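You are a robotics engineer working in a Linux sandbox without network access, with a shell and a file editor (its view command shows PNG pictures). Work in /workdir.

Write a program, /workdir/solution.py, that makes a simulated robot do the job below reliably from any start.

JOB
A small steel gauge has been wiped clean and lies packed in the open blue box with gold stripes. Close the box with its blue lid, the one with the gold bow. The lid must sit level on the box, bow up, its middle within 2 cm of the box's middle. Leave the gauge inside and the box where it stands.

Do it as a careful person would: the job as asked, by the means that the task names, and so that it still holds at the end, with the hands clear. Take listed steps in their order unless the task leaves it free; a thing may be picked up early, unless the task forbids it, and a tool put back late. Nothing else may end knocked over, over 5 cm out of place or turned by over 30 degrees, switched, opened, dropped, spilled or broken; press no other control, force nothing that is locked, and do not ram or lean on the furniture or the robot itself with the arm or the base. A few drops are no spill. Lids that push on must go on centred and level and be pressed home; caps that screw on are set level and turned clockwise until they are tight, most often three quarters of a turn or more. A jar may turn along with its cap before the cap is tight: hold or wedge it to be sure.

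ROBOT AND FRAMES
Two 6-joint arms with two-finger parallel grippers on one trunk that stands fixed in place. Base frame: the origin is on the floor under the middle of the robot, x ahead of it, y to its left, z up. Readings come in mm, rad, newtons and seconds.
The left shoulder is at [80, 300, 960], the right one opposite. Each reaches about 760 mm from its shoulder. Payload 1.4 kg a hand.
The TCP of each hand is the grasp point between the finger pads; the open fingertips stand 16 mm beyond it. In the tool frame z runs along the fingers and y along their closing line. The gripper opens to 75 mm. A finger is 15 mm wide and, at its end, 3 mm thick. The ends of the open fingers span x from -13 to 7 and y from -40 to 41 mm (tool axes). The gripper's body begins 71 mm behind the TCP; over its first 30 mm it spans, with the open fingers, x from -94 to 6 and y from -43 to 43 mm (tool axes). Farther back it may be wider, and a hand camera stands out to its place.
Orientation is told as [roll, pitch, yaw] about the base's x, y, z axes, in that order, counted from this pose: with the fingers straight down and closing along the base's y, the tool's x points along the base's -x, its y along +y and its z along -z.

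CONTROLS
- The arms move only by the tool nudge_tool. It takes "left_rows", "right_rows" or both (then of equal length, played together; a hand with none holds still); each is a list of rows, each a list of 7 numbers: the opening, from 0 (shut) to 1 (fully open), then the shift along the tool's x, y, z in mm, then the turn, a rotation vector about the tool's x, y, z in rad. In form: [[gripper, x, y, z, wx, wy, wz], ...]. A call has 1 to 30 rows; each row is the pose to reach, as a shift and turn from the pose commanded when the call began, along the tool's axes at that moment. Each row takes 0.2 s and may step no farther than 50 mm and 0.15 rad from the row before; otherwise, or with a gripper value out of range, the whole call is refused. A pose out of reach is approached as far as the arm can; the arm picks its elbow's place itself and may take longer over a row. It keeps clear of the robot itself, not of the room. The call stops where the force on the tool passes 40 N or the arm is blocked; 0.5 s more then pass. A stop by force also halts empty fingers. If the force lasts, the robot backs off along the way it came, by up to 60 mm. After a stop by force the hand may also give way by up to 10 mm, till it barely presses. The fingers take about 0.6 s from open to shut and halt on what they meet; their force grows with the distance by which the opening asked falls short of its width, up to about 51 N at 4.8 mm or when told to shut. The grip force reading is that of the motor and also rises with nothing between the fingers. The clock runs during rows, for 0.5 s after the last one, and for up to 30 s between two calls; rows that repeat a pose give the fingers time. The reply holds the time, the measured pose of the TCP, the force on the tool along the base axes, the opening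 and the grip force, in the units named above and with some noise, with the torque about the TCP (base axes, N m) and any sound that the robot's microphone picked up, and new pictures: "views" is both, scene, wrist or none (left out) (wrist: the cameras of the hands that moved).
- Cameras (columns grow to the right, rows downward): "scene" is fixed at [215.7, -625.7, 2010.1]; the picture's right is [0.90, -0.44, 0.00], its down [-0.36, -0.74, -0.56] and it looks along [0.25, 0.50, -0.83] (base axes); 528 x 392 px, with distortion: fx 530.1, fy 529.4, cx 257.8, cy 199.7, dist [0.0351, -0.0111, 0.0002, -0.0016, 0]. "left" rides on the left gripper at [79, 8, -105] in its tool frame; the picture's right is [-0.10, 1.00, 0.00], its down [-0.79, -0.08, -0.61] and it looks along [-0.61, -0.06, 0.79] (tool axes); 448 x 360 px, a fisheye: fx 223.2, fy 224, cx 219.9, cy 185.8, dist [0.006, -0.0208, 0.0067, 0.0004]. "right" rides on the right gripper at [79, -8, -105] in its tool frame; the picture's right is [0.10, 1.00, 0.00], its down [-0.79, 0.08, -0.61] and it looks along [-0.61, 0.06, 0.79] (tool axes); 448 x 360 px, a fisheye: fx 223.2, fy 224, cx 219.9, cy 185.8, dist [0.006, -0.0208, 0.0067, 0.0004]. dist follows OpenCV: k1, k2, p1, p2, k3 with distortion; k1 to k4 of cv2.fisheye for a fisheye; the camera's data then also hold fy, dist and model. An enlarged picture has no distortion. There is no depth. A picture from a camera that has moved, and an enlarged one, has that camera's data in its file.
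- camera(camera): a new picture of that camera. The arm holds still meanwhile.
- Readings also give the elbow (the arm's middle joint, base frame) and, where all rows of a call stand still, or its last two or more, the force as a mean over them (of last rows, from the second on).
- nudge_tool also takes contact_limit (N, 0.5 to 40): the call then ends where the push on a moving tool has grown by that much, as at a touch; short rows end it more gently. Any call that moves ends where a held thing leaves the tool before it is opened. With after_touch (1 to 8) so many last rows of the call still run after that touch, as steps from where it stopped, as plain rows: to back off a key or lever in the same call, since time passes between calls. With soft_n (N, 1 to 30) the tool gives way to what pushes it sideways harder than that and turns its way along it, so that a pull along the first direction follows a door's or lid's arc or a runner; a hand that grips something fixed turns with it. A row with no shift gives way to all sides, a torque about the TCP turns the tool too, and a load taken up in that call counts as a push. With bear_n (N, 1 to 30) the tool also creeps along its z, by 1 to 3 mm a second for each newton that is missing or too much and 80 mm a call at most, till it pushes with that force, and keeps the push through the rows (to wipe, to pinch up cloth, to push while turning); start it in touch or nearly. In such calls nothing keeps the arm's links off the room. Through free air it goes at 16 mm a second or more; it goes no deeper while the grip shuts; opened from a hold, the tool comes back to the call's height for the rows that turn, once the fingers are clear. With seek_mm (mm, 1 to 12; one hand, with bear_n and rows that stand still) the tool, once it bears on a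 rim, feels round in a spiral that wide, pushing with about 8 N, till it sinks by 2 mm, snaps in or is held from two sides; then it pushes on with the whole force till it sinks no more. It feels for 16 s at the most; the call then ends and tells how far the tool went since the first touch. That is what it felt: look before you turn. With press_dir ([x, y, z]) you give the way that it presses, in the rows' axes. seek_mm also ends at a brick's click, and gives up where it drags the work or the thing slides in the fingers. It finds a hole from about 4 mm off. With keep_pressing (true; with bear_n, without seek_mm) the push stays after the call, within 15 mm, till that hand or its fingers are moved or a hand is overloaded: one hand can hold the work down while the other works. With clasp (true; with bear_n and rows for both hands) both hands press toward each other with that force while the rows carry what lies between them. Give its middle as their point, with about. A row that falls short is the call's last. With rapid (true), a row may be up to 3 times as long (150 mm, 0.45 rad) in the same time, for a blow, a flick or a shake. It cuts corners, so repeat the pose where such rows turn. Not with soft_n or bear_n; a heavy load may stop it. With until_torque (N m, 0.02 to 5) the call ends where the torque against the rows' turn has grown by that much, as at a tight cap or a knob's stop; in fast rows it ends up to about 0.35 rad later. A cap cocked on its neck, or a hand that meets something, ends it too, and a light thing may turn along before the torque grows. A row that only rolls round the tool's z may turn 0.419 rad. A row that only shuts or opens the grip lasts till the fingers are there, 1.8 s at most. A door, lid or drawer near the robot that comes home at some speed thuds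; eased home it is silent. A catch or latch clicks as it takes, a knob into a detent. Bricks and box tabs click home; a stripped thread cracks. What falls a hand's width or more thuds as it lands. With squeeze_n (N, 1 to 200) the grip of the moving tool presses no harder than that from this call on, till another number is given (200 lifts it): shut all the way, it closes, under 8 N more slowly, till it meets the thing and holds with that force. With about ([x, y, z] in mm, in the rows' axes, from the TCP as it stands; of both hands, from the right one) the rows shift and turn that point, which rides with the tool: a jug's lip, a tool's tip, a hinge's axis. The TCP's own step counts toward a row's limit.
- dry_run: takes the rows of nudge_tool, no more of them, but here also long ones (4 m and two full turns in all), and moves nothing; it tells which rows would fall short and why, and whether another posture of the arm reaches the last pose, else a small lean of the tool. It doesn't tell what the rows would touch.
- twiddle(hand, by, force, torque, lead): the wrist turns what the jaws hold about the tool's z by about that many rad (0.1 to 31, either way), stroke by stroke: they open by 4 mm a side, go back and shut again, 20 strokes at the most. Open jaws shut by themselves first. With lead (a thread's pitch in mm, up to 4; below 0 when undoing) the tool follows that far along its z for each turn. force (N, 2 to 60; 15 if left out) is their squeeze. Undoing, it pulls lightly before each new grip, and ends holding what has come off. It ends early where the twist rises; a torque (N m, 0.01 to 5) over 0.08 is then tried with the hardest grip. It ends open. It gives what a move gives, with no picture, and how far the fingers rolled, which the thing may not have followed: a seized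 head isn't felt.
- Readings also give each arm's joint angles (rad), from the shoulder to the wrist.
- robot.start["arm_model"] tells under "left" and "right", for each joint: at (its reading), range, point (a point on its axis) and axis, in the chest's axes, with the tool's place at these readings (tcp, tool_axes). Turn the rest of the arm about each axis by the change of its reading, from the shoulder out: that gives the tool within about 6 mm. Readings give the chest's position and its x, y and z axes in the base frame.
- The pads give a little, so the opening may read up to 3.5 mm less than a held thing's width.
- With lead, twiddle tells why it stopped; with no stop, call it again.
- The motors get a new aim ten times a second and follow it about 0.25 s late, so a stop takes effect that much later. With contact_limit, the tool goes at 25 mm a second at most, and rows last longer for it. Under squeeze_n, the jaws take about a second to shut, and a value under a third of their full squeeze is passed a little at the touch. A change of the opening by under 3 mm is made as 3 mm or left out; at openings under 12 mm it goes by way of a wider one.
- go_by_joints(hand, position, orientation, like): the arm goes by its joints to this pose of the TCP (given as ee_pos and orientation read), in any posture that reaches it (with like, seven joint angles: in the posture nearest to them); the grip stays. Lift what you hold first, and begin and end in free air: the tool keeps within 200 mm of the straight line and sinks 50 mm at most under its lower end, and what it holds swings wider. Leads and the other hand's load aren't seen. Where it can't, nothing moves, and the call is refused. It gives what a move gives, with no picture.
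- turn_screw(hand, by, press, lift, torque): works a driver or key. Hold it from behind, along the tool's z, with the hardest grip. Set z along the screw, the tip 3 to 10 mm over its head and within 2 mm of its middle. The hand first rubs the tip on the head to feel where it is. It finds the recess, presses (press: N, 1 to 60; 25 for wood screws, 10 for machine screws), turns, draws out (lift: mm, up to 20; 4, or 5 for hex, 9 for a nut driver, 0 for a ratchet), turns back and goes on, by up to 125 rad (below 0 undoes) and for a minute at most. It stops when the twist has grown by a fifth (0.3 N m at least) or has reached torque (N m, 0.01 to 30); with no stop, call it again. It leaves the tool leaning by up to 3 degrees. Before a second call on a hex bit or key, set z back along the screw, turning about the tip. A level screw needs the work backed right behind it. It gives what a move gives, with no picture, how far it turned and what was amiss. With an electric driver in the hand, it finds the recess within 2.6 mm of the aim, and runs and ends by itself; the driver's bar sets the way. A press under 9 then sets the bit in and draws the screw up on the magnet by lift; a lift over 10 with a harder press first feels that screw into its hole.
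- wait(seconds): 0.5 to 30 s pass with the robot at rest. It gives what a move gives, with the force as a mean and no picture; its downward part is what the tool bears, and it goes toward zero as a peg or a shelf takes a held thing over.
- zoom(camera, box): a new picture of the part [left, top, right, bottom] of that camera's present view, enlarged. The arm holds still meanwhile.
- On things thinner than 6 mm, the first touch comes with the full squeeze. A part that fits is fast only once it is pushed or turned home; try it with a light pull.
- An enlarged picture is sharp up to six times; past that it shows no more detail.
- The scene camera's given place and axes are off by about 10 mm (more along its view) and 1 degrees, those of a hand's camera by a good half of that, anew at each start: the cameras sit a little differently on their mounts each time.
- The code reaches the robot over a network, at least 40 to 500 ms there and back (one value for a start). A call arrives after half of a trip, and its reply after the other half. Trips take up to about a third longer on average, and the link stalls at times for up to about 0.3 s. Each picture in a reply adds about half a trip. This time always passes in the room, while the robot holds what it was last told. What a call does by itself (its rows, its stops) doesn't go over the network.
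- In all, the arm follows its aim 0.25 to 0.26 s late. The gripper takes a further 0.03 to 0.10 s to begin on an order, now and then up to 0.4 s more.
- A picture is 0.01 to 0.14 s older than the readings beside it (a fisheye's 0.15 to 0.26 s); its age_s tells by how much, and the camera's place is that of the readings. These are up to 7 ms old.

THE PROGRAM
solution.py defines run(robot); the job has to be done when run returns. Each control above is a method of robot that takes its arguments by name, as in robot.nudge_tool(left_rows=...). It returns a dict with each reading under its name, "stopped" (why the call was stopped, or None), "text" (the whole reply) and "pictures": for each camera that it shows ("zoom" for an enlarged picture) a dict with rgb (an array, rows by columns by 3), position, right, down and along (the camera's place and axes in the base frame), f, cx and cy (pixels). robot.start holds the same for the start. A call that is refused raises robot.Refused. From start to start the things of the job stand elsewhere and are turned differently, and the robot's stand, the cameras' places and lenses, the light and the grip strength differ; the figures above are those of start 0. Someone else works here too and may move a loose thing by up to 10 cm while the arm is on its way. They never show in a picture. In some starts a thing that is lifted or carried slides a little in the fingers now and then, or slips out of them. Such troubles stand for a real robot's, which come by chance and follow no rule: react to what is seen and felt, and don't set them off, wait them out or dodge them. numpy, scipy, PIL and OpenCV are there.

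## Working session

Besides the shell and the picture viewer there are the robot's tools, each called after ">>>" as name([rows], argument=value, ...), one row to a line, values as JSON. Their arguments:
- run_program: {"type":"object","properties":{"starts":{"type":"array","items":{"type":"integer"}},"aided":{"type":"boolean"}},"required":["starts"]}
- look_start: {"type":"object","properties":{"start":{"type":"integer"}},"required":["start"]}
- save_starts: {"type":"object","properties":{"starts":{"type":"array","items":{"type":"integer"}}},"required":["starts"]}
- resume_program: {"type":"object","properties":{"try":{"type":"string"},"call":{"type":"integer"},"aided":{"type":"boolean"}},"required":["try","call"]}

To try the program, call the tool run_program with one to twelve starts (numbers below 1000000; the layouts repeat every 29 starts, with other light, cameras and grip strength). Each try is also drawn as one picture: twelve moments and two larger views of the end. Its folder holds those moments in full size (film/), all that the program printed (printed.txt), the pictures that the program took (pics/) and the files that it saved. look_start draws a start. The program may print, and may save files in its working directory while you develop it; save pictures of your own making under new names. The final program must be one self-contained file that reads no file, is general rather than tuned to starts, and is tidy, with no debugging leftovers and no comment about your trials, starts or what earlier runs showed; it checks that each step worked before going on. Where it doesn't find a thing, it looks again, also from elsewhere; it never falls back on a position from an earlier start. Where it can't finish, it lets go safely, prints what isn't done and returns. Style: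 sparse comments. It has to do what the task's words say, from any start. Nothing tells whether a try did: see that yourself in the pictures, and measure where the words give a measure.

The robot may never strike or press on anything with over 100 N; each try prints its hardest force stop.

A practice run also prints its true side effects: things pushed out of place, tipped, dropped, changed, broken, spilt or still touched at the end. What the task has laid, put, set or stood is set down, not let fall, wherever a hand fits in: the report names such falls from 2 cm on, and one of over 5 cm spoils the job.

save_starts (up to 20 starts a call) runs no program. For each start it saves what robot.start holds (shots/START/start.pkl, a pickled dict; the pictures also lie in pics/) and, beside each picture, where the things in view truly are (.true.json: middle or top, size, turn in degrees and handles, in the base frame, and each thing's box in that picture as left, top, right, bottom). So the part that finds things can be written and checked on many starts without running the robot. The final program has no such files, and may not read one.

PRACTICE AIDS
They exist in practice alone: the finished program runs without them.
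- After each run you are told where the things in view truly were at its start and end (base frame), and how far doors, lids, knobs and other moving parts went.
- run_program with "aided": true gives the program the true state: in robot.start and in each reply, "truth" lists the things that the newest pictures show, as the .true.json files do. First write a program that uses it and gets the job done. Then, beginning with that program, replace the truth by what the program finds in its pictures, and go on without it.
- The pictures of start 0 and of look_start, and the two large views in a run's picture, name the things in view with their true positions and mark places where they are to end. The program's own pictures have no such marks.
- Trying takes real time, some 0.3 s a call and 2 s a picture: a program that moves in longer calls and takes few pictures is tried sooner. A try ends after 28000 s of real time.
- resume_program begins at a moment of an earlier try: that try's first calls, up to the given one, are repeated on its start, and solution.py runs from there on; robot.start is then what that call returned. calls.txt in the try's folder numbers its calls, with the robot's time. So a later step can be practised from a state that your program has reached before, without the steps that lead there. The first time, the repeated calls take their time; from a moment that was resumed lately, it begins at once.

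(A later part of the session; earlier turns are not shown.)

```bash
cd /workdir; ls; ls runs; wc -l src/*.py dev/*.py; cat dev/s.sh; cat dev/build.sh; cat dev/dbg.py
```

```text
__pycache__
dbg.txt
dev
pics
rec.pkl
runs
shots
solution.py
src
start0
003_start14
003_start3
004_start21
005_start21
006_start21
007_start34
008_start34
009_start21
010_start0
011_start3
011_start6
012_start13
012_start24
012_start9
013_start13
013_start20
013_start24
013_start7
  344 src/a_vision.py
  184 src/b_arm.py
  116 src/c_world.py
  170 src/d_plan.py
  220 src/e_job.py
   38 dev/base.py
   23 dev/dbg.py
    6 dev/fr.py
   28 dev/kin.py
   14 dev/mont.py
   14 dev/p1.py
   14 dev/p2.py
    7 dev/p3.py
   18 dev/reach.py
   24 dev/rp.py
    9 dev/rq.py
   15 dev/summ.py
   15 dev/t1.py
   30 dev/t2.py
   18 dev/t3.py
   37 dev/t4.py
   10 dev/v1.py
   23 dev/v2.py
   16 dev/v3.py
   27 dev/v4.py
   11 dev/v5.py
   24 dev/v6.py
   11 dev/v7.py
   23 dev/vt.py
 1489 total
#!/bin/sh
# short view of a run's log
grep -v -e offsets -e home -e '  see ' /workdir/runs/$1/dbg.txt | cut -c1-${2:-175}
#!/bin/sh
cd /workdir; cat src/a_vision.py src/b_arm.py src/c_world.py src/d_plan.py src/e_job.py dev/dbg.py > solution.py; python3 -m py_compile solution.py


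np.set_printoptions(precision=1,suppress=True,linewidth=200)
DEG=np.array([1,1,1,57.3,57.3,57.3])
def desc(T): return f"{T[:3,3]} yaw {np.degrees(yaw_of(T)):.1f} up {np.degrees(T[:2,2])}"
_log=open('dbg.txt','w')
def DBG(*a): print(*a,file=_log,flush=True)
def STATE(job):
    rd=job.arms[0].readings
    tr={t['name']:t for t in rd.get('truth',[])}
    DBG(f"  t={rd['clock']:.0f} box",desc(job.box),'| lid',desc(job.lid),'| rel',desc(inv(job.box)@job.lid))
    if tr: DBG('     truth',*[(tr[k]['centre'],tr[k]['yaw'],tr[k]['tilt']) for k in ('gift box','box lid') if k in tr])
    DBG('     offsets',*[np.degrees(a.offset) for a in job.arms])
import pickle as _pk
_rec=open('rec.pkl','wb')
_init=View.__init__
def _i(self,picture,pose=None):
    _init(self,picture,pose); self.pic={k:v for k,v in picture.items()}
_n=[0]
def TRACK(self,shape,guess,doubt,others):
    _pk.dump(dict(pic=self.pic,pose=self.pose,box=shape.is_box,guess=guess,doubt=doubt,others=[(s.is_box,T) for s,T in others],n=_n[0]),_rec); _rec.flush()
    _log.write(f'#{_n[0]}'); _n[0]+=1
View.__init__=_i
```

```bash
cd /workdir; cat src/a_vision.py src/b_arm.py
```

```text
"""Close the gift box: take its lid by the knot of the bow and slide it down over the box's walls.

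Lengths are in mm. A pose is a 4 x 4 matrix. The lid's origin is the middle of its lower rim, with x along
the loops of the bow; the box's origin is the middle of its upper rim, with x through the striped walls.
"""
from collections import namedtuple

import cv2
import numpy as np
from scipy.ndimage import gaussian_filter1d, map_coordinates
from scipy.optimize import least_squares
from scipy.spatial.transform import Rotation

rad = np.radians
TABLE = 900.0
UP = np.array([0.0, 0.0, 1.0])


# ---------------------------------------------------------------- geometry

def frame(p=(0, 0, 0), R=np.eye(3)):
    T = np.eye(4)
    T[:3, :3], T[:3, 3] = R, p
    return T


def turn(vector):
    return Rotation.from_rotvec(vector).as_matrix()


def upright(x, y, z, yaw):
    return frame((x, y, z), turn([0, 0, yaw]))


def inv(T):
    return frame(-T[:3, :3].T @ T[:3, 3], T[:3, :3].T)


def apply(T, points):
    return np.asarray(points) @ T[:3, :3].T + T[:3, 3]


def moved(T, step):
    """T shifted by step[:3] and turned about its own origin by step[3:]."""
    return frame(T[:3, 3] + step[:3], turn(step[3:]) @ T[:3, :3])


def between(A, B):
    """The step that moves A onto B; both may be stacks of poses."""
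    spin = Rotation.from_matrix(B[..., :3, :3] @ np.swapaxes(A[..., :3, :3], -1, -2)).as_rotvec()
    return np.concatenate([B[..., :3, 3] - A[..., :3, 3], spin], -1)


def line(A, B, pace=25.0):
    """Poses on the straight way from A to B, at most pace mm and 0.1 rad apart."""
    step = between(A, B)
    n = int(np.ceil(max(np.linalg.norm(step[:3]) / pace, np.linalg.norm(step[3:]) / 0.1, 1)))
    return [moved(A, step * k / n) for k in range(1, n + 1)]


def raised(T, height):
    return frame((0, 0, height)) @ T


def yaw_of(T):
    return np.arctan2(T[1, 0] - T[0, 1], T[0, 0] + T[1, 1])


def lean_of(T):
    return np.arccos(np.clip(T[2, 2], -1, 1))


def wrap(angle, period=2 * np.pi):
    return (angle + period / 2) % period - period / 2


def unit(v):
    return v / (np.linalg.norm(v, axis=-1, keepdims=True) + 1e-12)


def grid(*axes):
    return np.stack(np.meshgrid(*axes, indexing="ij"), -1).reshape(-1, len(axes)).astype(float)


# ---------------------------------------------------------------- the two shapes

class Shape:
    """A blue square prism with a gold band; radii are those of its lower, upright and upper edges."""

    def __init__(self, half, low, high, radii, band, is_box):
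        self.half, self.low, self.high, self.radii, self.band, self.is_box = half, low, high, radii, band, is_box
        self.lo, self.hi = np.array([-half, -half, low]), np.array([half, half, high])
        self.middle, self.rest = (self.lo + self.hi) / 2, TABLE - low

    def cast(self, eye, rays, grow=0.0):
        """For rays in the shape's frame: which hit it, after how many ray lengths, and which come in by the top."""
        rays = np.where(np.abs(rays) < 1e-9, 1e-9, rays)
        a, b = (self.lo - grow - eye) / rays, (self.hi + grow - eye) / rays
        first, last = np.minimum(a, b), np.maximum(a, b)
        near = np.maximum(np.maximum(first[..., 0], first[..., 1]), first[..., 2])
        far = np.minimum(np.minimum(last[..., 0], last[..., 1]), last[..., 2])
        return (near < far) & (far > 0), near, near == b[..., 2]

    def distance(self, T, points):
        local = apply(inv(T), points)
        return np.linalg.norm(local - np.clip(local, self.lo, self.hi), axis=-1)

    def stripes(self):
        """Middle lines of the gold band as (start, end, face normal, direction across the band)."""
        h, X, Y = self.half + 0.4, np.array([1.0, 0, 0]), np.array([0, 1.0, 0])
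        for s in (1, -1):
            if self.is_box:
                yield s * h * X + (self.low + 12) * UP, s * h * X + (self.high - 5) * UP, s * X, Y
            else:
                yield s * h * Y + (self.low + 4) * UP, s * h * Y + (self.high - 5) * UP, s * Y, X
                yield s * 30 * Y + (self.high + 0.4) * UP, s * (h - 6) * Y + (self.high + 0.4) * UP, UP, X

    def outline(self, eye, spacing):
        """Points on the visible borders of the blue, this angle apart; with each, its border's direction, outer side,
        number and blur (mm)."""
        rows = [np.zeros((0, 11))]
        # A face that is seen almost edge-on mirrors the room: it counts as unseen, and its borders as blurred.
        inside = np.clip(eye, self.lo + 0.01, self.hi - 0.01)
        eye = np.where(np.abs(eye - inside) < 0.025 * np.linalg.norm(eye), inside, eye)

        def add(start, end, outward, blur=0.1):
            sights = unit(np.linspace(start, end, 20) - eye)
            arc = np.r_[0, np.linalg.norm(np.diff(sights, axis=0), axis=1).cumsum()]
            at = np.interp(np.linspace(0, arc[-1], int(arc[-1] / spacing) + 2), arc, np.linspace(0, 1, 20))
            border = np.r_[unit(end - start), outward, len(rows), blur]
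            rows.append(np.c_[start + at[:, None] * (end - start), np.tile(border, (len(at), 1))])

        E, size = np.eye(3), (self.hi - self.lo) / 2
        for k, i, j in ((0, 1, 2), (1, 0, 2), (2, 0, 1)):
            for si, sj in ((1, 1), (1, -1), (-1, 1), (-1, -1)):
                r = self.radii[1 + sj if j == 2 else 1]
                centre = self.middle + si * (size[i] - r) * E[i] + sj * (size[j] - r) * E[j]
                sight = np.array([si * (eye - centre)[i], sj * (eye - centre)[j]])
                swing = np.arccos(min(1, r / np.linalg.norm(sight)))
                bearing, reach = np.arctan2(sight[1], sight[0]), (size[k] - max(self.radii) - 1) * E[k]
                rim = self.is_box and j == 2 and sj == 1
                if rim and sight.min() > r:
                    add(centre - reach + r * UP, centre + reach + r * UP, -si * E[i])
                for angle in wrap(np.array([bearing + swing, bearing - swing])):
                    if 0 <= angle <= np.pi / 2 and not (rim and sight[0] < 0):
                        outward = si * np.cos(angle) * E[i] + sj * np.sin(angle) * E[j]
                        blur = 0.1 + 0.3 * r * (abs(np.sin(2 * angle)) < 0.25)
                        add(centre + r * outward - reach, centre + r * outward + reach, outward, blur)
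        for start, end, normal, across in self.stripes():
            if unit(eye - end) @ normal > (0.06 if normal[2] else 0.3):
                for s in (1, -1):
                    add(start + s * self.band * across, end + s * self.band * across, -s * across)
        return np.vstack(rows)


LID = Shape(69.5, 0.0, 30.2, (0.3, 5.2, 3.1), 9.2, False)
BOX = Shape(65.5, -97.0, 0.0, (1.2, 1.8, 1.4), 9.15, True)
Fit = namedtuple("Fit", "pose cov support")


# ---------------------------------------------------------------- pictures

def blueness(rgb):
    """About 0.6 on the blue card, 0 on grey, purple and teal, below 0 on wood and gold."""
    r, g, b = rgb[..., 0], rgb[..., 1], rgb[..., 2]
    off_hue = 2 * (np.maximum(r - g, 0) + np.maximum(g - 0.8 * b, 0))
    return (b - r - np.clip(off_hue, 0, np.maximum(b - r, 0))) / (b + r + 25)


class View:
    """A picture with its camera. "others" are (shape, pose) pairs that may hide the shape that is looked for."""

    def __init__(self, picture, pose=None):
        self.rgb = picture["rgb"].astype(np.float32)
        self.size = np.array(self.rgb.shape[1::-1])
        axes = Rotation.from_matrix(np.c_[picture["right"], picture["down"], picture["along"]]).as_matrix()
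        self.pose = frame(picture["position"], axes) if pose is None else pose
        self.focal = np.array([picture["f"], picture.get("fy", picture["f"])])
        self.centre = np.array([picture["cx"], picture["cy"]])
        self.fisheye = picture.get("model") == "fisheye"
        self.dist = picture.get("dist", np.zeros(5))
        tint = blueness(cv2.GaussianBlur(self.rgb, (0, 0), 0.8))
        self.blue, self.warm = np.clip((tint - 0.1) / 0.15, 0, 1), np.clip((-tint - 0.08) / 0.08, 0, 1)

    @property
    def eye(self):
        return self.pose[:3, 3]

    def project(self, points):
        """Pixels of base-frame points, and whether they lie in the picture."""
        x, y, z = np.moveaxis((points - self.eye) @ self.pose[:3, :3], -1, 0)
        k = self.dist
        if self.fisheye:
            r = np.hypot(x, y) + 1e-9
            angle = np.arctan2(r, z)
            s = np.minimum(angle, 1.3) ** 2
            gain = angle * (1 + s * (k[0] + s * (k[1] + s * (k[2] + s * k[3])))) / r
            u, v, ahead = x * gain, y * gain, angle < 1.03
        else:
            ahead = z > 0.5 * np.hypot(x, y)
            x, y = x / np.where(ahead, z, 1e6), y / np.where(ahead, z, 1e6)
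            s = x * x + y * y
            gain = 1 + s * (k[0] + s * (k[1] + s * k[4]))
            u = x * gain + 2 * k[2] * x * y + k[3] * (s + 2 * x * x)
            v = y * gain + 2 * k[3] * x * y + k[2] * (s + 2 * y * y)
        pixels = np.stack([u, v], -1) * self.focal + self.centre
        return pixels, ahead & (pixels > 2).all(-1) & (pixels < self.size - 3).all(-1)

    def pick(self, image, points):
        pixels, inside = self.project(points)
        col, row = np.moveaxis(np.clip(np.rint(pixels), 0, self.size - 1).astype(int), -1, 0)
        return image[row, col] * inside

    def hidden(self, points, others, depth=1.0):
        out = np.zeros(len(points), bool)
        for shape, T in others:
            hit, near, _ = shape.cast(apply(inv(T), self.eye), (points - self.eye) @ T[:3, :3], 1.0)
            out |= hit & (near < depth)
        return out

    def scorer(self, shape, centre, radius, others, shared=0.0):
        """A function that tells, for poses within this sphere, how much of the picture the shape explains and covers."""
        distance = np.linalg.norm(centre - self.eye)
        ahead = unit(centre - self.eye)
        side = unit(np.cross(ahead, self.pose[:3, 1]))
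        fan = grid(*[np.linspace(-1, 1, 52)] * 2)
        fan = fan[np.linalg.norm(fan, axis=1) < 1] * np.arcsin(min(radius / distance, 0.92))
        rays = turn(fan @ [side, np.cross(ahead, side)]) @ ahead
        ends = self.eye + distance * rays
        keep = self.project(ends)[1] & ~self.hidden(ends, others)
        behind = self.hidden(ends[keep], others, 9.0)
        blue, warm = self.pick(self.blue, ends[keep]), self.pick(self.warm, ends[keep])
        grey, rays = 1 - blue - warm, rays[keep].astype(np.float32)
        wall = blue * np.where(behind, shared, 1) - 0.8 * warm - 0.4 * grey
        top = 0.6 * grey - warm - blue if shape.is_box else wall

        def score(R, t):
            hit, _, by_top = shape.cast(np.einsum("nji,nj->ni", R, self.eye - t)[:, None], rays @ R)
            return (hit * np.where(by_top, top, wall)).sum(1), hit.sum(1)
        return score

    def borders(self, pixels, normals, span):
        """Along each normal, the offset to the nearest clear step out of the blue, and whether there is one."""
        s = np.arange(-span - 3, span + 3.01, 0.5)
        side = normals[:, ::-1] * [1, -1]
        at = (pixels[:, None, None] + s[:, None, None] * normals[:, None, None]
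              + np.array([-1.0, 0, 1])[:, None] * side[:, None, None])
        colours = np.stack([map_coordinates(self.rgb[..., c], [at[..., 1], at[..., 0]], order=1, mode="nearest")
                            for c in range(3)], -1).mean(2)
        slope = 2 * np.linalg.norm(gaussian_filter1d(colours, 1.4, axis=1, order=1), axis=-1)
        blue = blueness(gaussian_filter1d(colours, 1.0, axis=1))
        inner, outer = np.maximum(blue[:, :-12], blue[:, 2:-10]), np.minimum(blue[:, 12:], blue[:, 10:-2])
        here = slope[:, 6:-6]
        peak = (here >= slope[:, 5:-7]) & (here > slope[:, 7:-5]) & (here > 5) & (inner > 0.05)
        merit = peak * np.sqrt(here) * np.clip(inner - outer + 0.1, 0.05, 0.6) * np.exp(-(s[6:-6] / span) ** 2)
        n, best = np.arange(len(pixels)), merit.argmax(1) + 6
        a, b, c = slope[n, best - 1], slope[n, best], slope[n, best + 1]
        return s[best] + 0.25 * np.clip((a - c) / np.minimum(a - 2 * b + c, -1e-6), -1, 1), merit.max(1) > 0

    def fit(self, shape, guess, doubt, others=(), slack=8.0):
        """Fits the outline from a guess that is off by up to the slack (mm), held near it by the doubt (mm, rad).
        Each border may also be displaced as a whole, by about its blur."""
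        T, scale = guess, self.focal[0] / np.linalg.norm(guess[:3, 3] - self.eye)
        spans = np.maximum(np.clip(slack * scale, 3, 30) * np.array([1, .8, .6, .4, .25, .15, 0, 0]), 2).round()
        for span in spans:
            outline = shape.outline(apply(inv(T), self.eye), np.clip(3 * scale, 2, 5) / self.focal[0])
            X = apply(T, outline[:, :3])
            pixels, inside = self.project(X)
            keep = inside & ~self.hidden(X, others)
            if keep.sum() < 20:
                return Fit(guess, np.diag(np.square(doubt)), 0.0)
            X, pixels = X[keep], pixels[keep]
            points, along, outward, border, blur = np.split(outline[keep], [3, 6, 9, 10], axis=1)
            tangent, away = (self.project(X + 0.1 * d @ T[:3, :3].T)[0] - pixels for d in (along, outward))
            normals = unit(tangent)[:, ::-1] * [1, -1]
            normals *= np.sign((normals * away).sum(1))[:, None]
            offset, found = self.borders(pixels, normals, span)
            goal = pixels + offset[:, None] * normals
            play = (border == np.unique(border)) * (0.15 + blur * self.focal[0] / np.linalg.norm(X - self.eye, axis=1)[:, None])
            prior = np.diag(np.r_[1 / np.square(doubt), np.ones(play.shape[1])])
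            shifts = np.zeros(play.shape[1])
            for _ in range(3):
                X = apply(T, points)
                now = self.project(X)[0]
                slide = np.stack([((self.project(X + 0.1 * e)[0] - now) * normals).sum(1) / 0.1 for e in np.eye(3)], 1)
                J, miss = np.c_[slide, np.cross(X - T[:3, 3], slide), play], ((goal - now) * normals).sum(1) - play @ shifts
                weight = found / (1 + (miss / (0.5 * span)) ** 2) ** 2 / (0.5 * span) ** 2
                information = J.T @ (J * weight[:, None]) + prior
                step = np.linalg.solve(information, J.T @ (weight * miss) + prior @ np.r_[between(T, guess), -shifts])
                T, shifts = moved(T, step[:6]), shifts + step[6:]
        good = found & (np.abs(miss) < 1.2)
        self.dbg = (now, goal, good, found, miss, points)
        explained, covered = self.scorer(shape, apply(T, shape.middle), 110, others, 1.0)(T[None, :3, :3], T[None, :3, 3])
        support = min(good.sum() / (len(good) + 5), 0.35 + explained[0] / (covered[0] + 5))
        return Fit(T, np.linalg.inv(information)[:6, :6], support)

    def settle(self, shape, T, doubt, others=()):
        """Moves the pose until the shape covers the blue area near it."""
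        random, score = np.random.default_rng(0), self.scorer(shape, apply(T, shape.middle), 140, others)
        mean, cov = np.zeros(6), np.diag(np.minimum(doubt, [12, 12, 12, .06, .06, .2]) ** 2)
        for _ in range(8):
            steps = random.multivariate_normal(mean, cov, 120)
            explained = score(turn(steps[:, 3:]) @ T[:3, :3], T[:3, 3] + steps[:, :3])[0]
            best = steps[np.argsort(-explained + 2 * np.square(steps / doubt).sum(1))[:16]]
            mean, cov = best.mean(0), 0.3 * cov + 0.7 * (best - mean).T @ (best - mean) / len(best)
        return moved(T, mean)

    def track(self, shape, guess, doubt, others=()):
        """Fits that are sought ever farther from the guess."""
        yield self.fit(shape, guess, doubt, others, 4.0)
        yield self.fit(shape, self.fit(shape, guess, doubt, others, 12.0).pose, doubt, others, 5.0)
        rough = self.fit(shape, self.settle(shape, guess, doubt, others), doubt, others)
        yield self.fit(shape, rough.pose, doubt, others, 5.0)

    def gold_share(self, shape, T):
        """How much of the band's visible middle line is gold."""
        eye = apply(inv(T), self.eye)
        lines = [np.linspace(a, b, 8) for a, b, normal, _ in shape.stripes() if unit(eye - b) @ normal > 0.1]
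        return self.pick(self.warm, apply(T, np.vstack(lines))).mean() if lines else 0.3

    def find(self, shape, centre, reach, doubt, others=()):
        """The best fit of the shape standing within the reach (x, y) of the centre, at any turn."""
        spots = grid(*(c + np.arange(-r, r + 1, 16) for c, r in zip(centre[:2], reach)), centre[2:3])
        blue = self.pick(self.blue, spots[:, None] + grid([-50, 0, 50], [-50, 0, 50], shape.middle[2:])).sum(1)
        for other, T in others:
            blue *= other.distance(T, spots + shape.middle) > 45
        spots, starts = spots[blue >= 1], []
        yaws = turn(np.arange(5)[:, None] * np.pi / 10 * UP)
        tiles = np.floor(spots[:, :2] / 80)
        for tile in np.unique(tiles, axis=0):
            t = np.repeat(spots[(tiles == tile).all(1)], len(yaws), 0)
            R, middle = np.tile(yaws, (len(t) // len(yaws), 1, 1)), t.mean(0) + shape.middle
            explained = self.scorer(shape, middle, 150, others)(R, t)[0]
            starts.append((explained.max(), frame(t[explained.argmax()], R[explained.argmax()])))
        best, tried = Fit(frame(centre), np.eye(6), 0.0), []
        for explained, T in sorted(starts, key=lambda start: -start[0]):
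            if explained < 10 or len(tried) == 4 or best.support > 0.75:
                break
            if all(np.linalg.norm(T[:3, 3] - p) > 40 for p in tried):
                tried.append(T[:3, 3])
                T = self.fit(shape, self.settle(shape, T, doubt, others), doubt, others).pose
                T = max((T, T @ upright(0, 0, 0, np.pi / 2)), key=lambda P: self.gold_share(shape, P))
                best = max(best, self.fit(shape, T, doubt, others, 5.0), key=lambda fit: fit.support)
        return best


# ---------------------------------------------------------------- arms

FINGERS_DOWN = np.diag([-1.0, 1.0, -1.0])
FINGERTIPS = np.array([[3.8, -40.1, 16.0], [3.8, 40.1, 16.0]])
JOINTS = [0, 1, 3, 4, 5, 6]
# Balls (x, y, z, radius in the tool frame) that cover the open fingers, the gripper's body, the wrist and the camera.
HAND = np.r_[grid([0], [-38, 38], [8], [9]), grid([-30, -8], [-42, 42], [-28], [14]),
             grid([-80, -45, -12], [-45, 0, 45], [-80], [22]), grid([-45], [0], [-130, -180], [45]),
             grid([40], [0], [-110], [12]), grid([79], [0], [-105], [21])]


class Trouble(Exception):
    """A step did not work; the job goes on from a fresh look."""


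def hand_pose(p, heading, lean):
    """Fingers leaning out from straight down toward the heading, closing level."""
    return frame(p, turn([0, 0, heading]) @ turn([0, -lean, 0]) @ FINGERS_DOWN)


def tip_near(view, pixel):
    """The end of the dark finger that lies near this pixel."""
    left, top = np.rint(pixel).astype(int) - 34
    patch = cv2.resize(view.rgb[top:top + 80, left:left + 68].mean(2), None, fx=4, fy=4, interpolation=cv2.INTER_CUBIC)
    dark = (patch < (np.percentile(patch, 3) + np.percentile(patch, 65)) / 2).astype(np.uint8)
    dark = cv2.morphologyEx(dark, cv2.MORPH_OPEN, cv2.getStructuringElement(cv2.MORPH_ELLIPSE, (13, 13)))
    count, labels, stats, _ = cv2.connectedComponentsWithStats(dark)
    if count < 2:
        return np.array([left, top], float)
    rows, cols = np.nonzero(labels == 1 + stats[1:, cv2.CC_STAT_AREA].argmax())
    end = rows < rows.min() + 12
    return (np.array([cols[end].mean(), rows[end].mean()]) + 0.5) / 4 - 0.5 + [left, top]


class Arm:
    """One arm. Its true joint angles are the read ones plus an offset that the sightings reveal."""

    def __init__(self, robot, name, readings):
        self.robot, self.name, self.readings = robot, name, readings
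        model, chest = robot.start["arm_model"][name], np.array(robot.start["chest position"])
        self.zero, self.limits, points, axes = (np.array(model[k])[JOINTS] for k in ("at", "range", "point", "axis"))
        self.points, self.axes, self.base = points + chest, unit(axes), points[0] + chest
        self.tool = frame(model["tcp"] + chest, Rotation.from_matrix(np.array(model["tool_axes"]).T).as_matrix())
        self.offset, self.aim, self.opening = np.zeros(6), self.read_pose, 1.0
        self.picture = robot.start["pictures"][name]
        self.mount = inv(self.read_pose) @ View(self.picture).pose

    @property
    def read_pose(self):
        R = Rotation.from_euler("xyz", self.readings[self.name + "_orientation"]).as_matrix()
        return frame(self.readings[self.name + "_ee_pos"], R @ FINGERS_DOWN)

    @property
    def joints(self):
        return np.array(self.readings[self.name + "_joint angles"])[JOINTS]

    @property
    def width(self):
        return self.readings[self.name + "_grip_width"]

    @property
    def pose(self):
        true, read = self.forward([self.joints + self.offset, self.joints])[0]
        return true @ inv(read) @ self.read_pose

    @property
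    def camera_pose(self):
        return self.pose @ self.mount

    def error_map(self):
        """A point, and how the camera shifts and turns about it with each unknown."""
        T, J = self.forward([self.joints + self.offset])
        return T[0, :3, 3], J[0]

    def correct(self, step):
        self.offset = self.offset + step

    def calibrate(self, picture):
        """Corrects the camera's place on the hand by where it shows the open fingertips."""
        view = View(picture, self.mount)
        seen = np.array([tip_near(view, pixel) for pixel in view.project(FINGERTIPS)[0]])
        fit = least_squares(lambda shift: (view.project(FINGERTIPS - shift)[0] - seen).ravel(), np.zeros(3))
        if np.abs(fit.fun).max() > 2.5 or np.linalg.norm(fit.x) > 28:
            return False
        self.mount = frame(fit.x) @ self.mount
        return True

    def forward(self, q):
        """Tool poses and Jacobians for rows of joint angles."""
        T, points, axes = np.tile(np.eye(4), (len(q), 1, 1)), [], []
        for point, axis, angles in zip(self.points, self.axes, (q - self.zero).T):
            points.append(T[:, :3, :3] @ point + T[:, :3, 3])
            axes.append(T[:, :3, :3] @ axis)
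            link = np.tile(np.eye(4), (len(q), 1, 1))
            link[:, :3, :3] = turn(angles[:, None] * axis)
            link[:, :3, 3] = point - link[:, :3, :3] @ point
            T = T @ link
        T = T @ self.tool
        return T, np.concatenate([np.cross(axes, T[:, :3, 3] - points), axes], -1).transpose(1, 2, 0)

    def solve(self, goals):
        """True joint angles for a stack of tool poses, and which poses they reach."""
        goals, scale = np.asarray(goals), np.array([1, 1, 1, 200, 200, 200.0])
        q, todo = np.tile(self.zero, (len(goals), 1)), np.arange(len(goals))
        for _ in range(25):
            T, J = self.forward(q[todo])
            error, J = between(T, goals[todo]) * scale, J * scale[:, None]
            normal = np.swapaxes(J, 1, 2) @ J + 20 * np.eye(6)
            step = np.linalg.solve(normal, np.swapaxes(J, 1, 2) @ error[..., None])[..., 0]
            step /= np.maximum(1, np.abs(step).max(1, keepdims=True) / 0.5)
            q[todo] = np.clip(q[todo] + step, *self.limits.T)
            todo = todo[np.linalg.norm(error, axis=1) > 0.1]
            if not len(todo):
                break
        return q, ~np.isin(np.arange(len(goals)), todo)

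    def strain(self, goals):
        """How near each pose is to a straight elbow or a joint's stop: 0 is at ease, 1 the most allowed, inf beyond."""
        q, reached = self.solve(goals)
        q = q - self.offset
        room = np.minimum(q - self.limits[:, 0], self.limits[:, 1] - q).min(1)
        strain = np.maximum((1.05 - q[:, 2]) / 0.5, (0.35 - room) / 0.3).clip(0)
        return np.where(reached & (strain <= 1), strain ** 2, np.inf)

    def reading_at(self, goal):
        """What the tool's pose will read when it truly is at the goal."""
        q, reached = self.solve([goal])
        if not reached[0]:
            raise Trouble(f"a pose is out of the {self.name} arm's reach")
        return self.forward(q - self.offset)[0][0]

    def send(self, aims, **options):
        """Plays the commanded poses."""
        aims = aims + aims[-1:]
        for start in range(0, len(aims), 30):
            part = aims[start:start + 30]
            rows = [[self.opening, *map(float, between(np.eye(4), inv(self.aim) @ aim))] for aim in part]
            reply = self.robot.nudge_tool(**{self.name + "_rows": rows}, **options)
            self.readings.update(reply)
            if reply["stopped"]:
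                DBG('  STOPPED', self.name, reply["stopped"], '|', reply["text"][:300])
                self.aim = self.read_pose
                raise Trouble(f"the {self.name} arm was stopped: {reply['stopped']}")
            self.aim = part[-1]

    def move(self, *goals, pace=25.0):
        aims = [self.aim]
        for goal in goals:
            aims += line(aims[-1], self.reading_at(goal), pace)
        self.send(aims[1:])

    def nudge(self, goal, gain=1.0, pace=8.0):
        """Moves the command by what the tool still lacks of the goal, so the joints' lag is kept."""
        step = between(self.reading_at(self.pose), self.reading_at(goal))
        self.send(line(self.aim, moved(self.aim, gain * step), pace))

    def home_in(self, goal, tolerance, tries=4, pace=8.0):
        """Nudges until the tool is within the tolerance (mm, rad) of the goal."""
        for _ in range(tries):
            error = between(self.pose, goal)
            DBG('      home', error * DEG, 'lag', between(self.read_pose, self.aim) * DEG)
            if (np.abs(error) < tolerance).all():
                break
            self.nudge(goal, 0.85, pace)

    def grip(self, opening, **options):
        self.opening = opening
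        self.send([self.aim], **options)


class SceneCamera:
    name = "scene"

    def __init__(self, robot):
        self.picture = robot.start["pictures"][self.name]
        self.camera_pose = View(self.picture).pose

    def error_map(self):
        return self.camera_pose[:3, 3], np.eye(6)

    def correct(self, step):
        self.camera_pose = moved(self.camera_pose, step)
```

```bash
cd /workdir; cat src/c_world.py src/d_plan.py
```

```text
# ---------------------------------------------------------------- where things are

STANDING = np.array([150, 150, 1.5, .002, .002, 1.0])
ANYHOW = np.array([150, 150, 60, .5, .5, 1.0])
SIGHTING = np.array([.25, .25, .25, .003, .003, .003])


class World:
    """A Kalman filter over the poses of box and lid and over the errors of the three cameras."""

    def __init__(self, robot, cameras):
        self.robot, self.cameras, self.pose, self.joints = robot, cameras, {}, {}
        self.slot = {key: slice(6 * i, 6 * i + 6) for i, key in enumerate([*cameras, BOX, LID])}
        self.cov = np.zeros((6 * len(self.slot),) * 2)
        for camera in cameras:
            is_arm = isinstance(camera, Arm)
            self.loosen(camera, [.015, .02, .02, .06, .06, .06] if is_arm else [12, 12, 12, .015, .015, .015])

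    def loosen(self, key, doubt):
        self.cov[self.slot[key], self.slot[key]] += np.diag(np.square(doubt))

    def put(self, shape, pose, doubt):
        self.pose[shape] = pose
        self.cov[self.slot[shape], :] = self.cov[:, self.slot[shape]] = 0
        self.loosen(shape, doubt)

    def hang(self, arm, pose, doubt):
        """Makes the lid share the errors of the arm that holds it."""
        self.put(LID, pose, np.zeros(6))
        share = np.eye(len(self.cov))
        share[self.slot[LID]] -= self.sighting_map(arm, LID)
        self.cov = share @ self.cov @ share.T
        self.loosen(LID, doubt)

    def others(self, shape):
        if shape is LID and LID in self.pose and self.pose[LID][2, 3] > BOX.rest - 45:
            return []
        return [item for item in self.pose.items() if item[0] is not shape]

    def shoot(self, camera, around=None, radius=115.0):
        """A new picture; enlarged around the point if that gains detail."""
        if isinstance(camera, Arm):
            travel = np.abs(camera.joints - self.joints.get(camera, camera.joints))
            self.loosen(camera, np.minimum(travel, 0.003) + 0.01 * travel + 0.0005)
            self.joints[camera] = camera.joints
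        if around is not None:
            view = View(camera.picture, camera.camera_pose)
            pixel, inside = view.project(around)
            half = np.array([1.25, 1]) * radius * view.focal[0] / np.linalg.norm(around - view.eye)
            if inside and half[1] < 0.35 * view.size[1]:
                box = np.r_[np.maximum(pixel - half, 0), np.minimum(pixel + half, view.size)]
                reply = self.robot.zoom(camera=camera.name, box=[int(round(x)) for x in box])
                return View(reply["pictures"]["zoom"], camera.camera_pose)
        return View(self.robot.camera(camera=camera.name)["pictures"][camera.name], camera.camera_pose)

    def sighting_map(self, camera, shape):
        """How each unknown shifts and turns the shape in this camera's picture."""
        pivot, J = camera.error_map()
        H = np.zeros((6, len(self.cov)))
        H[:, self.slot[shape]] = np.eye(6)
        H[:, self.slot[camera]] = -np.r_[J[:3] + np.cross(J[3:].T, self.pose[shape][:3, 3] - pivot).T, J[3:]]
        return H

    def doubt(self, camera, shape):
        H = self.sighting_map(camera, shape)
        return np.sqrt(np.diag(H @ self.cov @ H.T))

    def compare(self, camera, shape, fit):
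        """How far a sighting is from what is expected, how far it may be, and its merit in view of that."""
        H, miss = self.sighting_map(camera, shape), between(self.pose[shape], fit.pose)
        depth = np.r_[0.006 * (fit.pose[:3, 3] - camera.camera_pose[:3, 3]), 0, 0, 0]
        spread = H @ self.cov @ H.T + 2 * fit.cov + np.outer(depth, depth) + np.diag(np.square(SIGHTING))
        return miss, spread, fit.support - 0.006 * miss @ np.linalg.solve(spread, miss)

    def absorb(self, camera, shape, fit):
        miss, spread, merit = self.compare(camera, shape, fit)
        DBG('    see', camera.name, 'box' if shape.is_box else 'lid', f'{fit.support:.2f} {merit:.2f}', miss * DEG, np.sqrt(np.diag(fit.cov)) * DEG)
        gain = self.cov @ self.sighting_map(camera, shape).T @ np.linalg.inv(spread)
        self.cov = self.cov - gain @ spread @ gain.T
        step = gain @ miss
        for each in self.cameras:
            each.correct(step[self.slot[each]])
        for each in self.pose:
            self.pose[each] = moved(self.pose[each], step[self.slot[each]])

    def follow(self, camera, view, shape, least=0.55):
        """Looks for the shape where it should be."""
        view.pose, best = camera.camera_pose, None
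        doubt = 2 * self.doubt(camera, shape) + [4, 4, 4, .025, .025, .04]
        TRACK(view, shape, self.pose[shape], doubt, self.others(shape))
        for fit in view.track(shape, self.pose[shape], doubt, self.others(shape)):
            merit = self.compare(camera, shape, fit)[2]
            if merit > least:
                best, least = fit, merit + 0.03
            if least > 0.85:
                break
        if best:
            self.absorb(camera, shape, best)
        else: DBG('    miss', camera.name, 'box' if shape.is_box else 'lid', f'{fit.support:.2f} {merit:.2f}')
        return best is not None

    def search(self, camera, view, shape, centre, reach):
        """Looks for the shape standing anywhere within the reach (x, y) of the centre."""
        view.pose, before = camera.camera_pose, (dict(self.pose), self.cov.copy())
        self.put(shape, frame(centre), STANDING)
        doubt = np.minimum(1.5 * self.doubt(camera, shape) + [0, 0, 5, .01, .01, 0], [40, 40, 50, .12, .12, .3])
        fit = view.find(shape, np.asarray(centre, float), reach, doubt, self.others(shape))
        DBG('    search', camera.name, 'box' if shape.is_box else 'lid', f'{fit.support:.2f}', desc(fit.pose))
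        self.pose[shape] = upright(*fit.pose[:2, 3], centre[2], yaw_of(fit.pose))
        if self.compare(camera, shape, fit)[2] > 0.6:
            self.absorb(camera, shape, fit)
            return True
        self.pose, self.cov = before
        return False


# ---------------------------------------------------------------- plans

TWIST = rad(6)       # the fingers hold the bow turned by this much
SEATED = -26.0       # height of the lid's rim over the box's when it is home
CROSSING = 30.0      # and while it is carried over the box
LIFT = 28.0
LID_RIM = np.vstack([grid([LID.half], np.linspace(-65, 65, 11), [0]) @ turn(k * np.pi / 2 * UP) for k in range(4)])
Pick = namedtuple("Pick", "cost arm lid grasp skew")


def grasp_of(lean, short=0):
    """The tool's pose in the lid's frame with the fingertips on the sides of the knot, or this far short of it."""
    return upright(0, 0, 0, TWIST) @ hand_pose((8 - short, 0, 37), 0, rad(lean)) @ frame((0, 0, -16))


def lowest(lid):
    return apply(lid, LID_RIM)[:, 2].min()


def backed(hand, back, up):
    """The hand drawn back from where it leans, and raised."""
    return frame(back * np.cross(UP, hand[:3, 1]) + up * UP) @ hand


def swung(pick, lid, share=1.0):
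    """The lid after fingers that shut at a skew to the bow have swung it into line."""
    return lid @ upright(*pick.grasp[:2, 3], 0, share * pick.skew) @ upright(*-pick.grasp[:2, 3], 0, 0)


def approach(pick, lid):
    """Poses to look from, to come down from, and to shut the fingers at."""
    hand = swung(pick, lid) @ pick.grasp
    return backed(hand, 70, 65), backed(hand, 18, 28), hand


class Planner:
    def __init__(self, world, arms):
        self.world, self.arms = world, arms
        # The table's front edge is no farther out than the nearest corner of what stands on it.
        corners = [apply(T, grid([-s.half, s.half], [-s.half, s.half], [0])) for s, T in world.pose.items()]
        self.nearest_x = np.min(corners, axis=(0, 1))[0] + 50

    @property
    def box(self):
        return self.world.pose[BOX]

    @property
    def closer(self):
        return min(self.arms, key=lambda arm: np.linalg.norm(arm.base - self.box[:3, 3]))

    @property
    def helper(self):
        return next(arm for arm in self.arms if arm is not self.closer)

    def lid_gap(self, lids):
        rims = np.einsum("nij,mj->nmi", np.asarray(lids)[:, :3], np.c_[LID_RIM, np.ones(len(LID_RIM))])
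        return BOX.distance(self.box, rims).min(1)

    def cost(self, arm, hands, lid=None, margin=8.0):
        """The strain at each tool pose; inf where the hand comes too near the table, the box or this lid."""
        balls = np.einsum("nij,mj->nmi", np.asarray(hands)[:, :3], np.c_[HAND[:, :3], np.ones(len(HAND))])
        gap = np.minimum(balls[..., 2] - TABLE + margin - 4, BOX.distance(self.box, balls))
        if lid is not None:
            gap = np.minimum(gap, LID.distance(raised(lid, 22), balls))
        return np.where((gap - HAND[:, 3]).min(1) > margin, arm.strain(hands), np.inf)

    def picks(self, arm, lid, leans, skews):
        """The ways for the arm to take the lid."""
        picks = [Pick((skew / 25) ** 2 + (short / 30) ** 2 + ((lean - 55) / 25) ** 2, arm, lid @ upright(0, 0, 0, side), grasp_of(lean, short), rad(skew))
                 for side in (0, np.pi) for lean in leans for skew in skews for short in (0, 10, 20)]
        hands, free = [], []
        for pick in picks:
            poses = approach(pick, pick.lid)
            hands += [*poses, raised(poses[-1], LIFT)]
            free.append(not pick.skew or self.lid_gap([swung(pick, pick.lid, share) for share in (0.5, 1)]).min() > 3)
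        costs = self.cost(arm, hands).reshape(len(picks), -1).max(1)
        return [pick._replace(cost=pick.cost + cost) for pick, cost, ok in zip(picks, costs, free) if ok and cost < np.inf]

    def seat(self, grasp):
        """The cost and the pose of the lid on the box's rim, in the quarter turn that suits the arm best."""
        seats = [self.box @ upright(0, 0, 0, k * np.pi / 2) for k in range(4)]
        costs = self.closer.strain([raised(seat, CROSSING) @ grasp for seat in seats])
        return costs.min(), seats[costs.argmin()]

    def carry(self, lid, grasp):
        """The cost of bringing the lifted lid over the box, and the lid's poses on that way."""
        cost, seat = self.seat(grasp)
        over = raised(seat, CROSSING)
        if cost == np.inf or lowest(lid) > self.box[2, 3] + 12:
            return cost, [over]
        (x, y), turned = lid[:2, 3], wrap(yaw_of(seat) - yaw_of(lid))
        vias = [upright(max(x - back, min(x, self.nearest_x)), y + share * (over[1, 3] - y), over[2, 3], yaw_of(lid) + part * turned)
                for back in (0, 25, 50, 80, 120) for share in (0, 0.1, 0.2, 0.3, 0.4, 0.5) for part in (0, 0.5, 1)]
        costs = self.closer.strain([via @ grasp for via in vias]) + [0.002 * (x - via[0, 3]) for via in vias]
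        least_gap = min(15, self.lid_gap([lid])[0] - 2)
        for i in np.argsort(costs)[:np.isfinite(costs).sum()]:
            if self.lid_gap(line(lid, vias[i], 8) + [raised(vias[i], -CROSSING)]).min() > least_gap:
                return max(cost, costs[i]), [vias[i], over]
        return np.inf, []

    def closing(self, lid, skews=(0, 15, -15, 30, -30)):
        """The best way to take the lid straight to the box, or None."""
        best = None
        for pick in sorted(self.picks(self.closer, lid, (50, 54, 57, 59, 61), skews), key=lambda pick: pick.cost + self.seat(pick.grasp)[0])[:6]:
            held = raised(swung(pick, pick.lid), LIFT)
            cost = pick.cost + self.carry(held, pick.grasp)[0]
            if cost < (best.cost if best else np.inf):
                best = pick._replace(cost=cost)
        return best

    def stops(self):
        """Places beside the box from which the lid is easy to put on, with their costs."""
        arm, (x, y) = self.closer, self.box[:2, 3]
        toward = np.sign(self.helper.base[1] - arm.base[1])
        grasps = [grasp_of(lean, short) for lean, short in ((52, 0), (56, 0), (60, 0), (61, 10), (61, 20))]
        stops = [upright(self.nearest_x + out, y + toward * aside, TABLE, toward * rad(yaw))
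                 for out in (0, 25) for aside in (170, 185, 205) for yaw in range(-15, 50, 10)]
        costs = np.min([self.cost(arm, [raised(stop, 60) @ grasp for stop in stops]) + self.seat(grasp)[0] for grasp in grasps], 0)
        return [(cost, stop) for cost, stop, gap in zip(costs, stops, self.lid_gap(stops)) if cost < np.inf and gap > 22]

    def staging(self, lid):
        """The best way to take the lid and set it down at a better place, and that place; or None."""
        stops, options = self.stops(), []
        for arm in self.arms if stops else ():
            picks = self.picks(arm, lid, (35, 42, 48, 54, 58, 61), (0, 15, -15, 25, -25, 35, -35, 45, -45))
            for pick in sorted(picks, key=lambda pick: pick.cost)[:12]:
                costs = self.cost(arm, [raised(stop, up) @ pick.grasp for _, stop in stops for up in (0, LIFT)])
                options += [(pick.cost + cost + later, pick, stop) for cost, (later, stop) in zip(costs.reshape(-1, 2).max(1), stops)]
        for cost, pick, stop in sorted(options, key=lambda option: option[0]):
            if cost < np.inf and self.shift(raised(swung(pick, pick.lid), LIFT), stop, pick.arm, pick.grasp):
                return pick._replace(cost=cost), stop
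        return None

    def shift(self, lid, stop, arm, grasp):
        """The lifted lid's poses on a way past the box to above the stop; empty if there is none."""
        end = raised(stop, LIFT)
        least_gap = min(12, self.lid_gap([lid])[0] - 2)
        for via in (None, frame(end[:3, 3], lid[:3, :3]), frame(np.r_[end[:2, 3], lid[2, 3]], lid[:3, :3])):
            way = [end] if via is None else [via, end]
            lids = [T for A, B in zip([lid] + way, way) for T in line(A, B, 10)]
            if self.lid_gap(lids).min() > least_gap and np.isfinite(self.cost(arm, [T @ grasp for T in lids])).all():
                return way
        return []

    def route(self, arm, goal, lid):
        """Tool poses on a free way to the goal for an empty hand."""
        start, rest = arm.pose, self.rest(arm)
        for margin in (20, 8, 0):
            for way in ([], [backed(goal, 30, 50)], [backed(start, 30, 50), backed(goal, 30, 50)], [rest],
                        [backed(start, 30, 50), rest], [backed(start, 30, 50), rest, backed(goal, 30, 50)]):
                hands = [T for A, B in zip([start] + way, way + [goal]) for T in line(A, B, 15)]
                if np.isfinite(self.cost(arm, hands, lid, margin)).all():
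                    return way + [goal]
        raise Trouble(f"no free way for the {arm.name} hand")

    @staticmethod
    def rest(arm):
        """A pose clear of the table from which the hand's camera overlooks it."""
        side = np.sign(arm.base[1])
        return hand_pose((370, side * 260, 1120), -side * rad(20), rad(38))

    def watch(self):
        """A pose from which the helper's camera sees box and lid from the side."""
        arm, middle = self.helper, self.box[:3, 3]
        toward = np.sign(middle[1] - arm.base[1])
        poses = [hand_pose(middle + [-back, -toward * 330, 14], toward * rad(heading), rad(63)) @ frame(-arm.mount[:3, 3])
                 for back, heading in ((15, 70), (30, 62), (45, 55), (150, 50), (220, 40))]
        return next((T for T, cost in zip(poses, self.cost(arm, poses)) if cost < 0.7), self.rest(arm))
```

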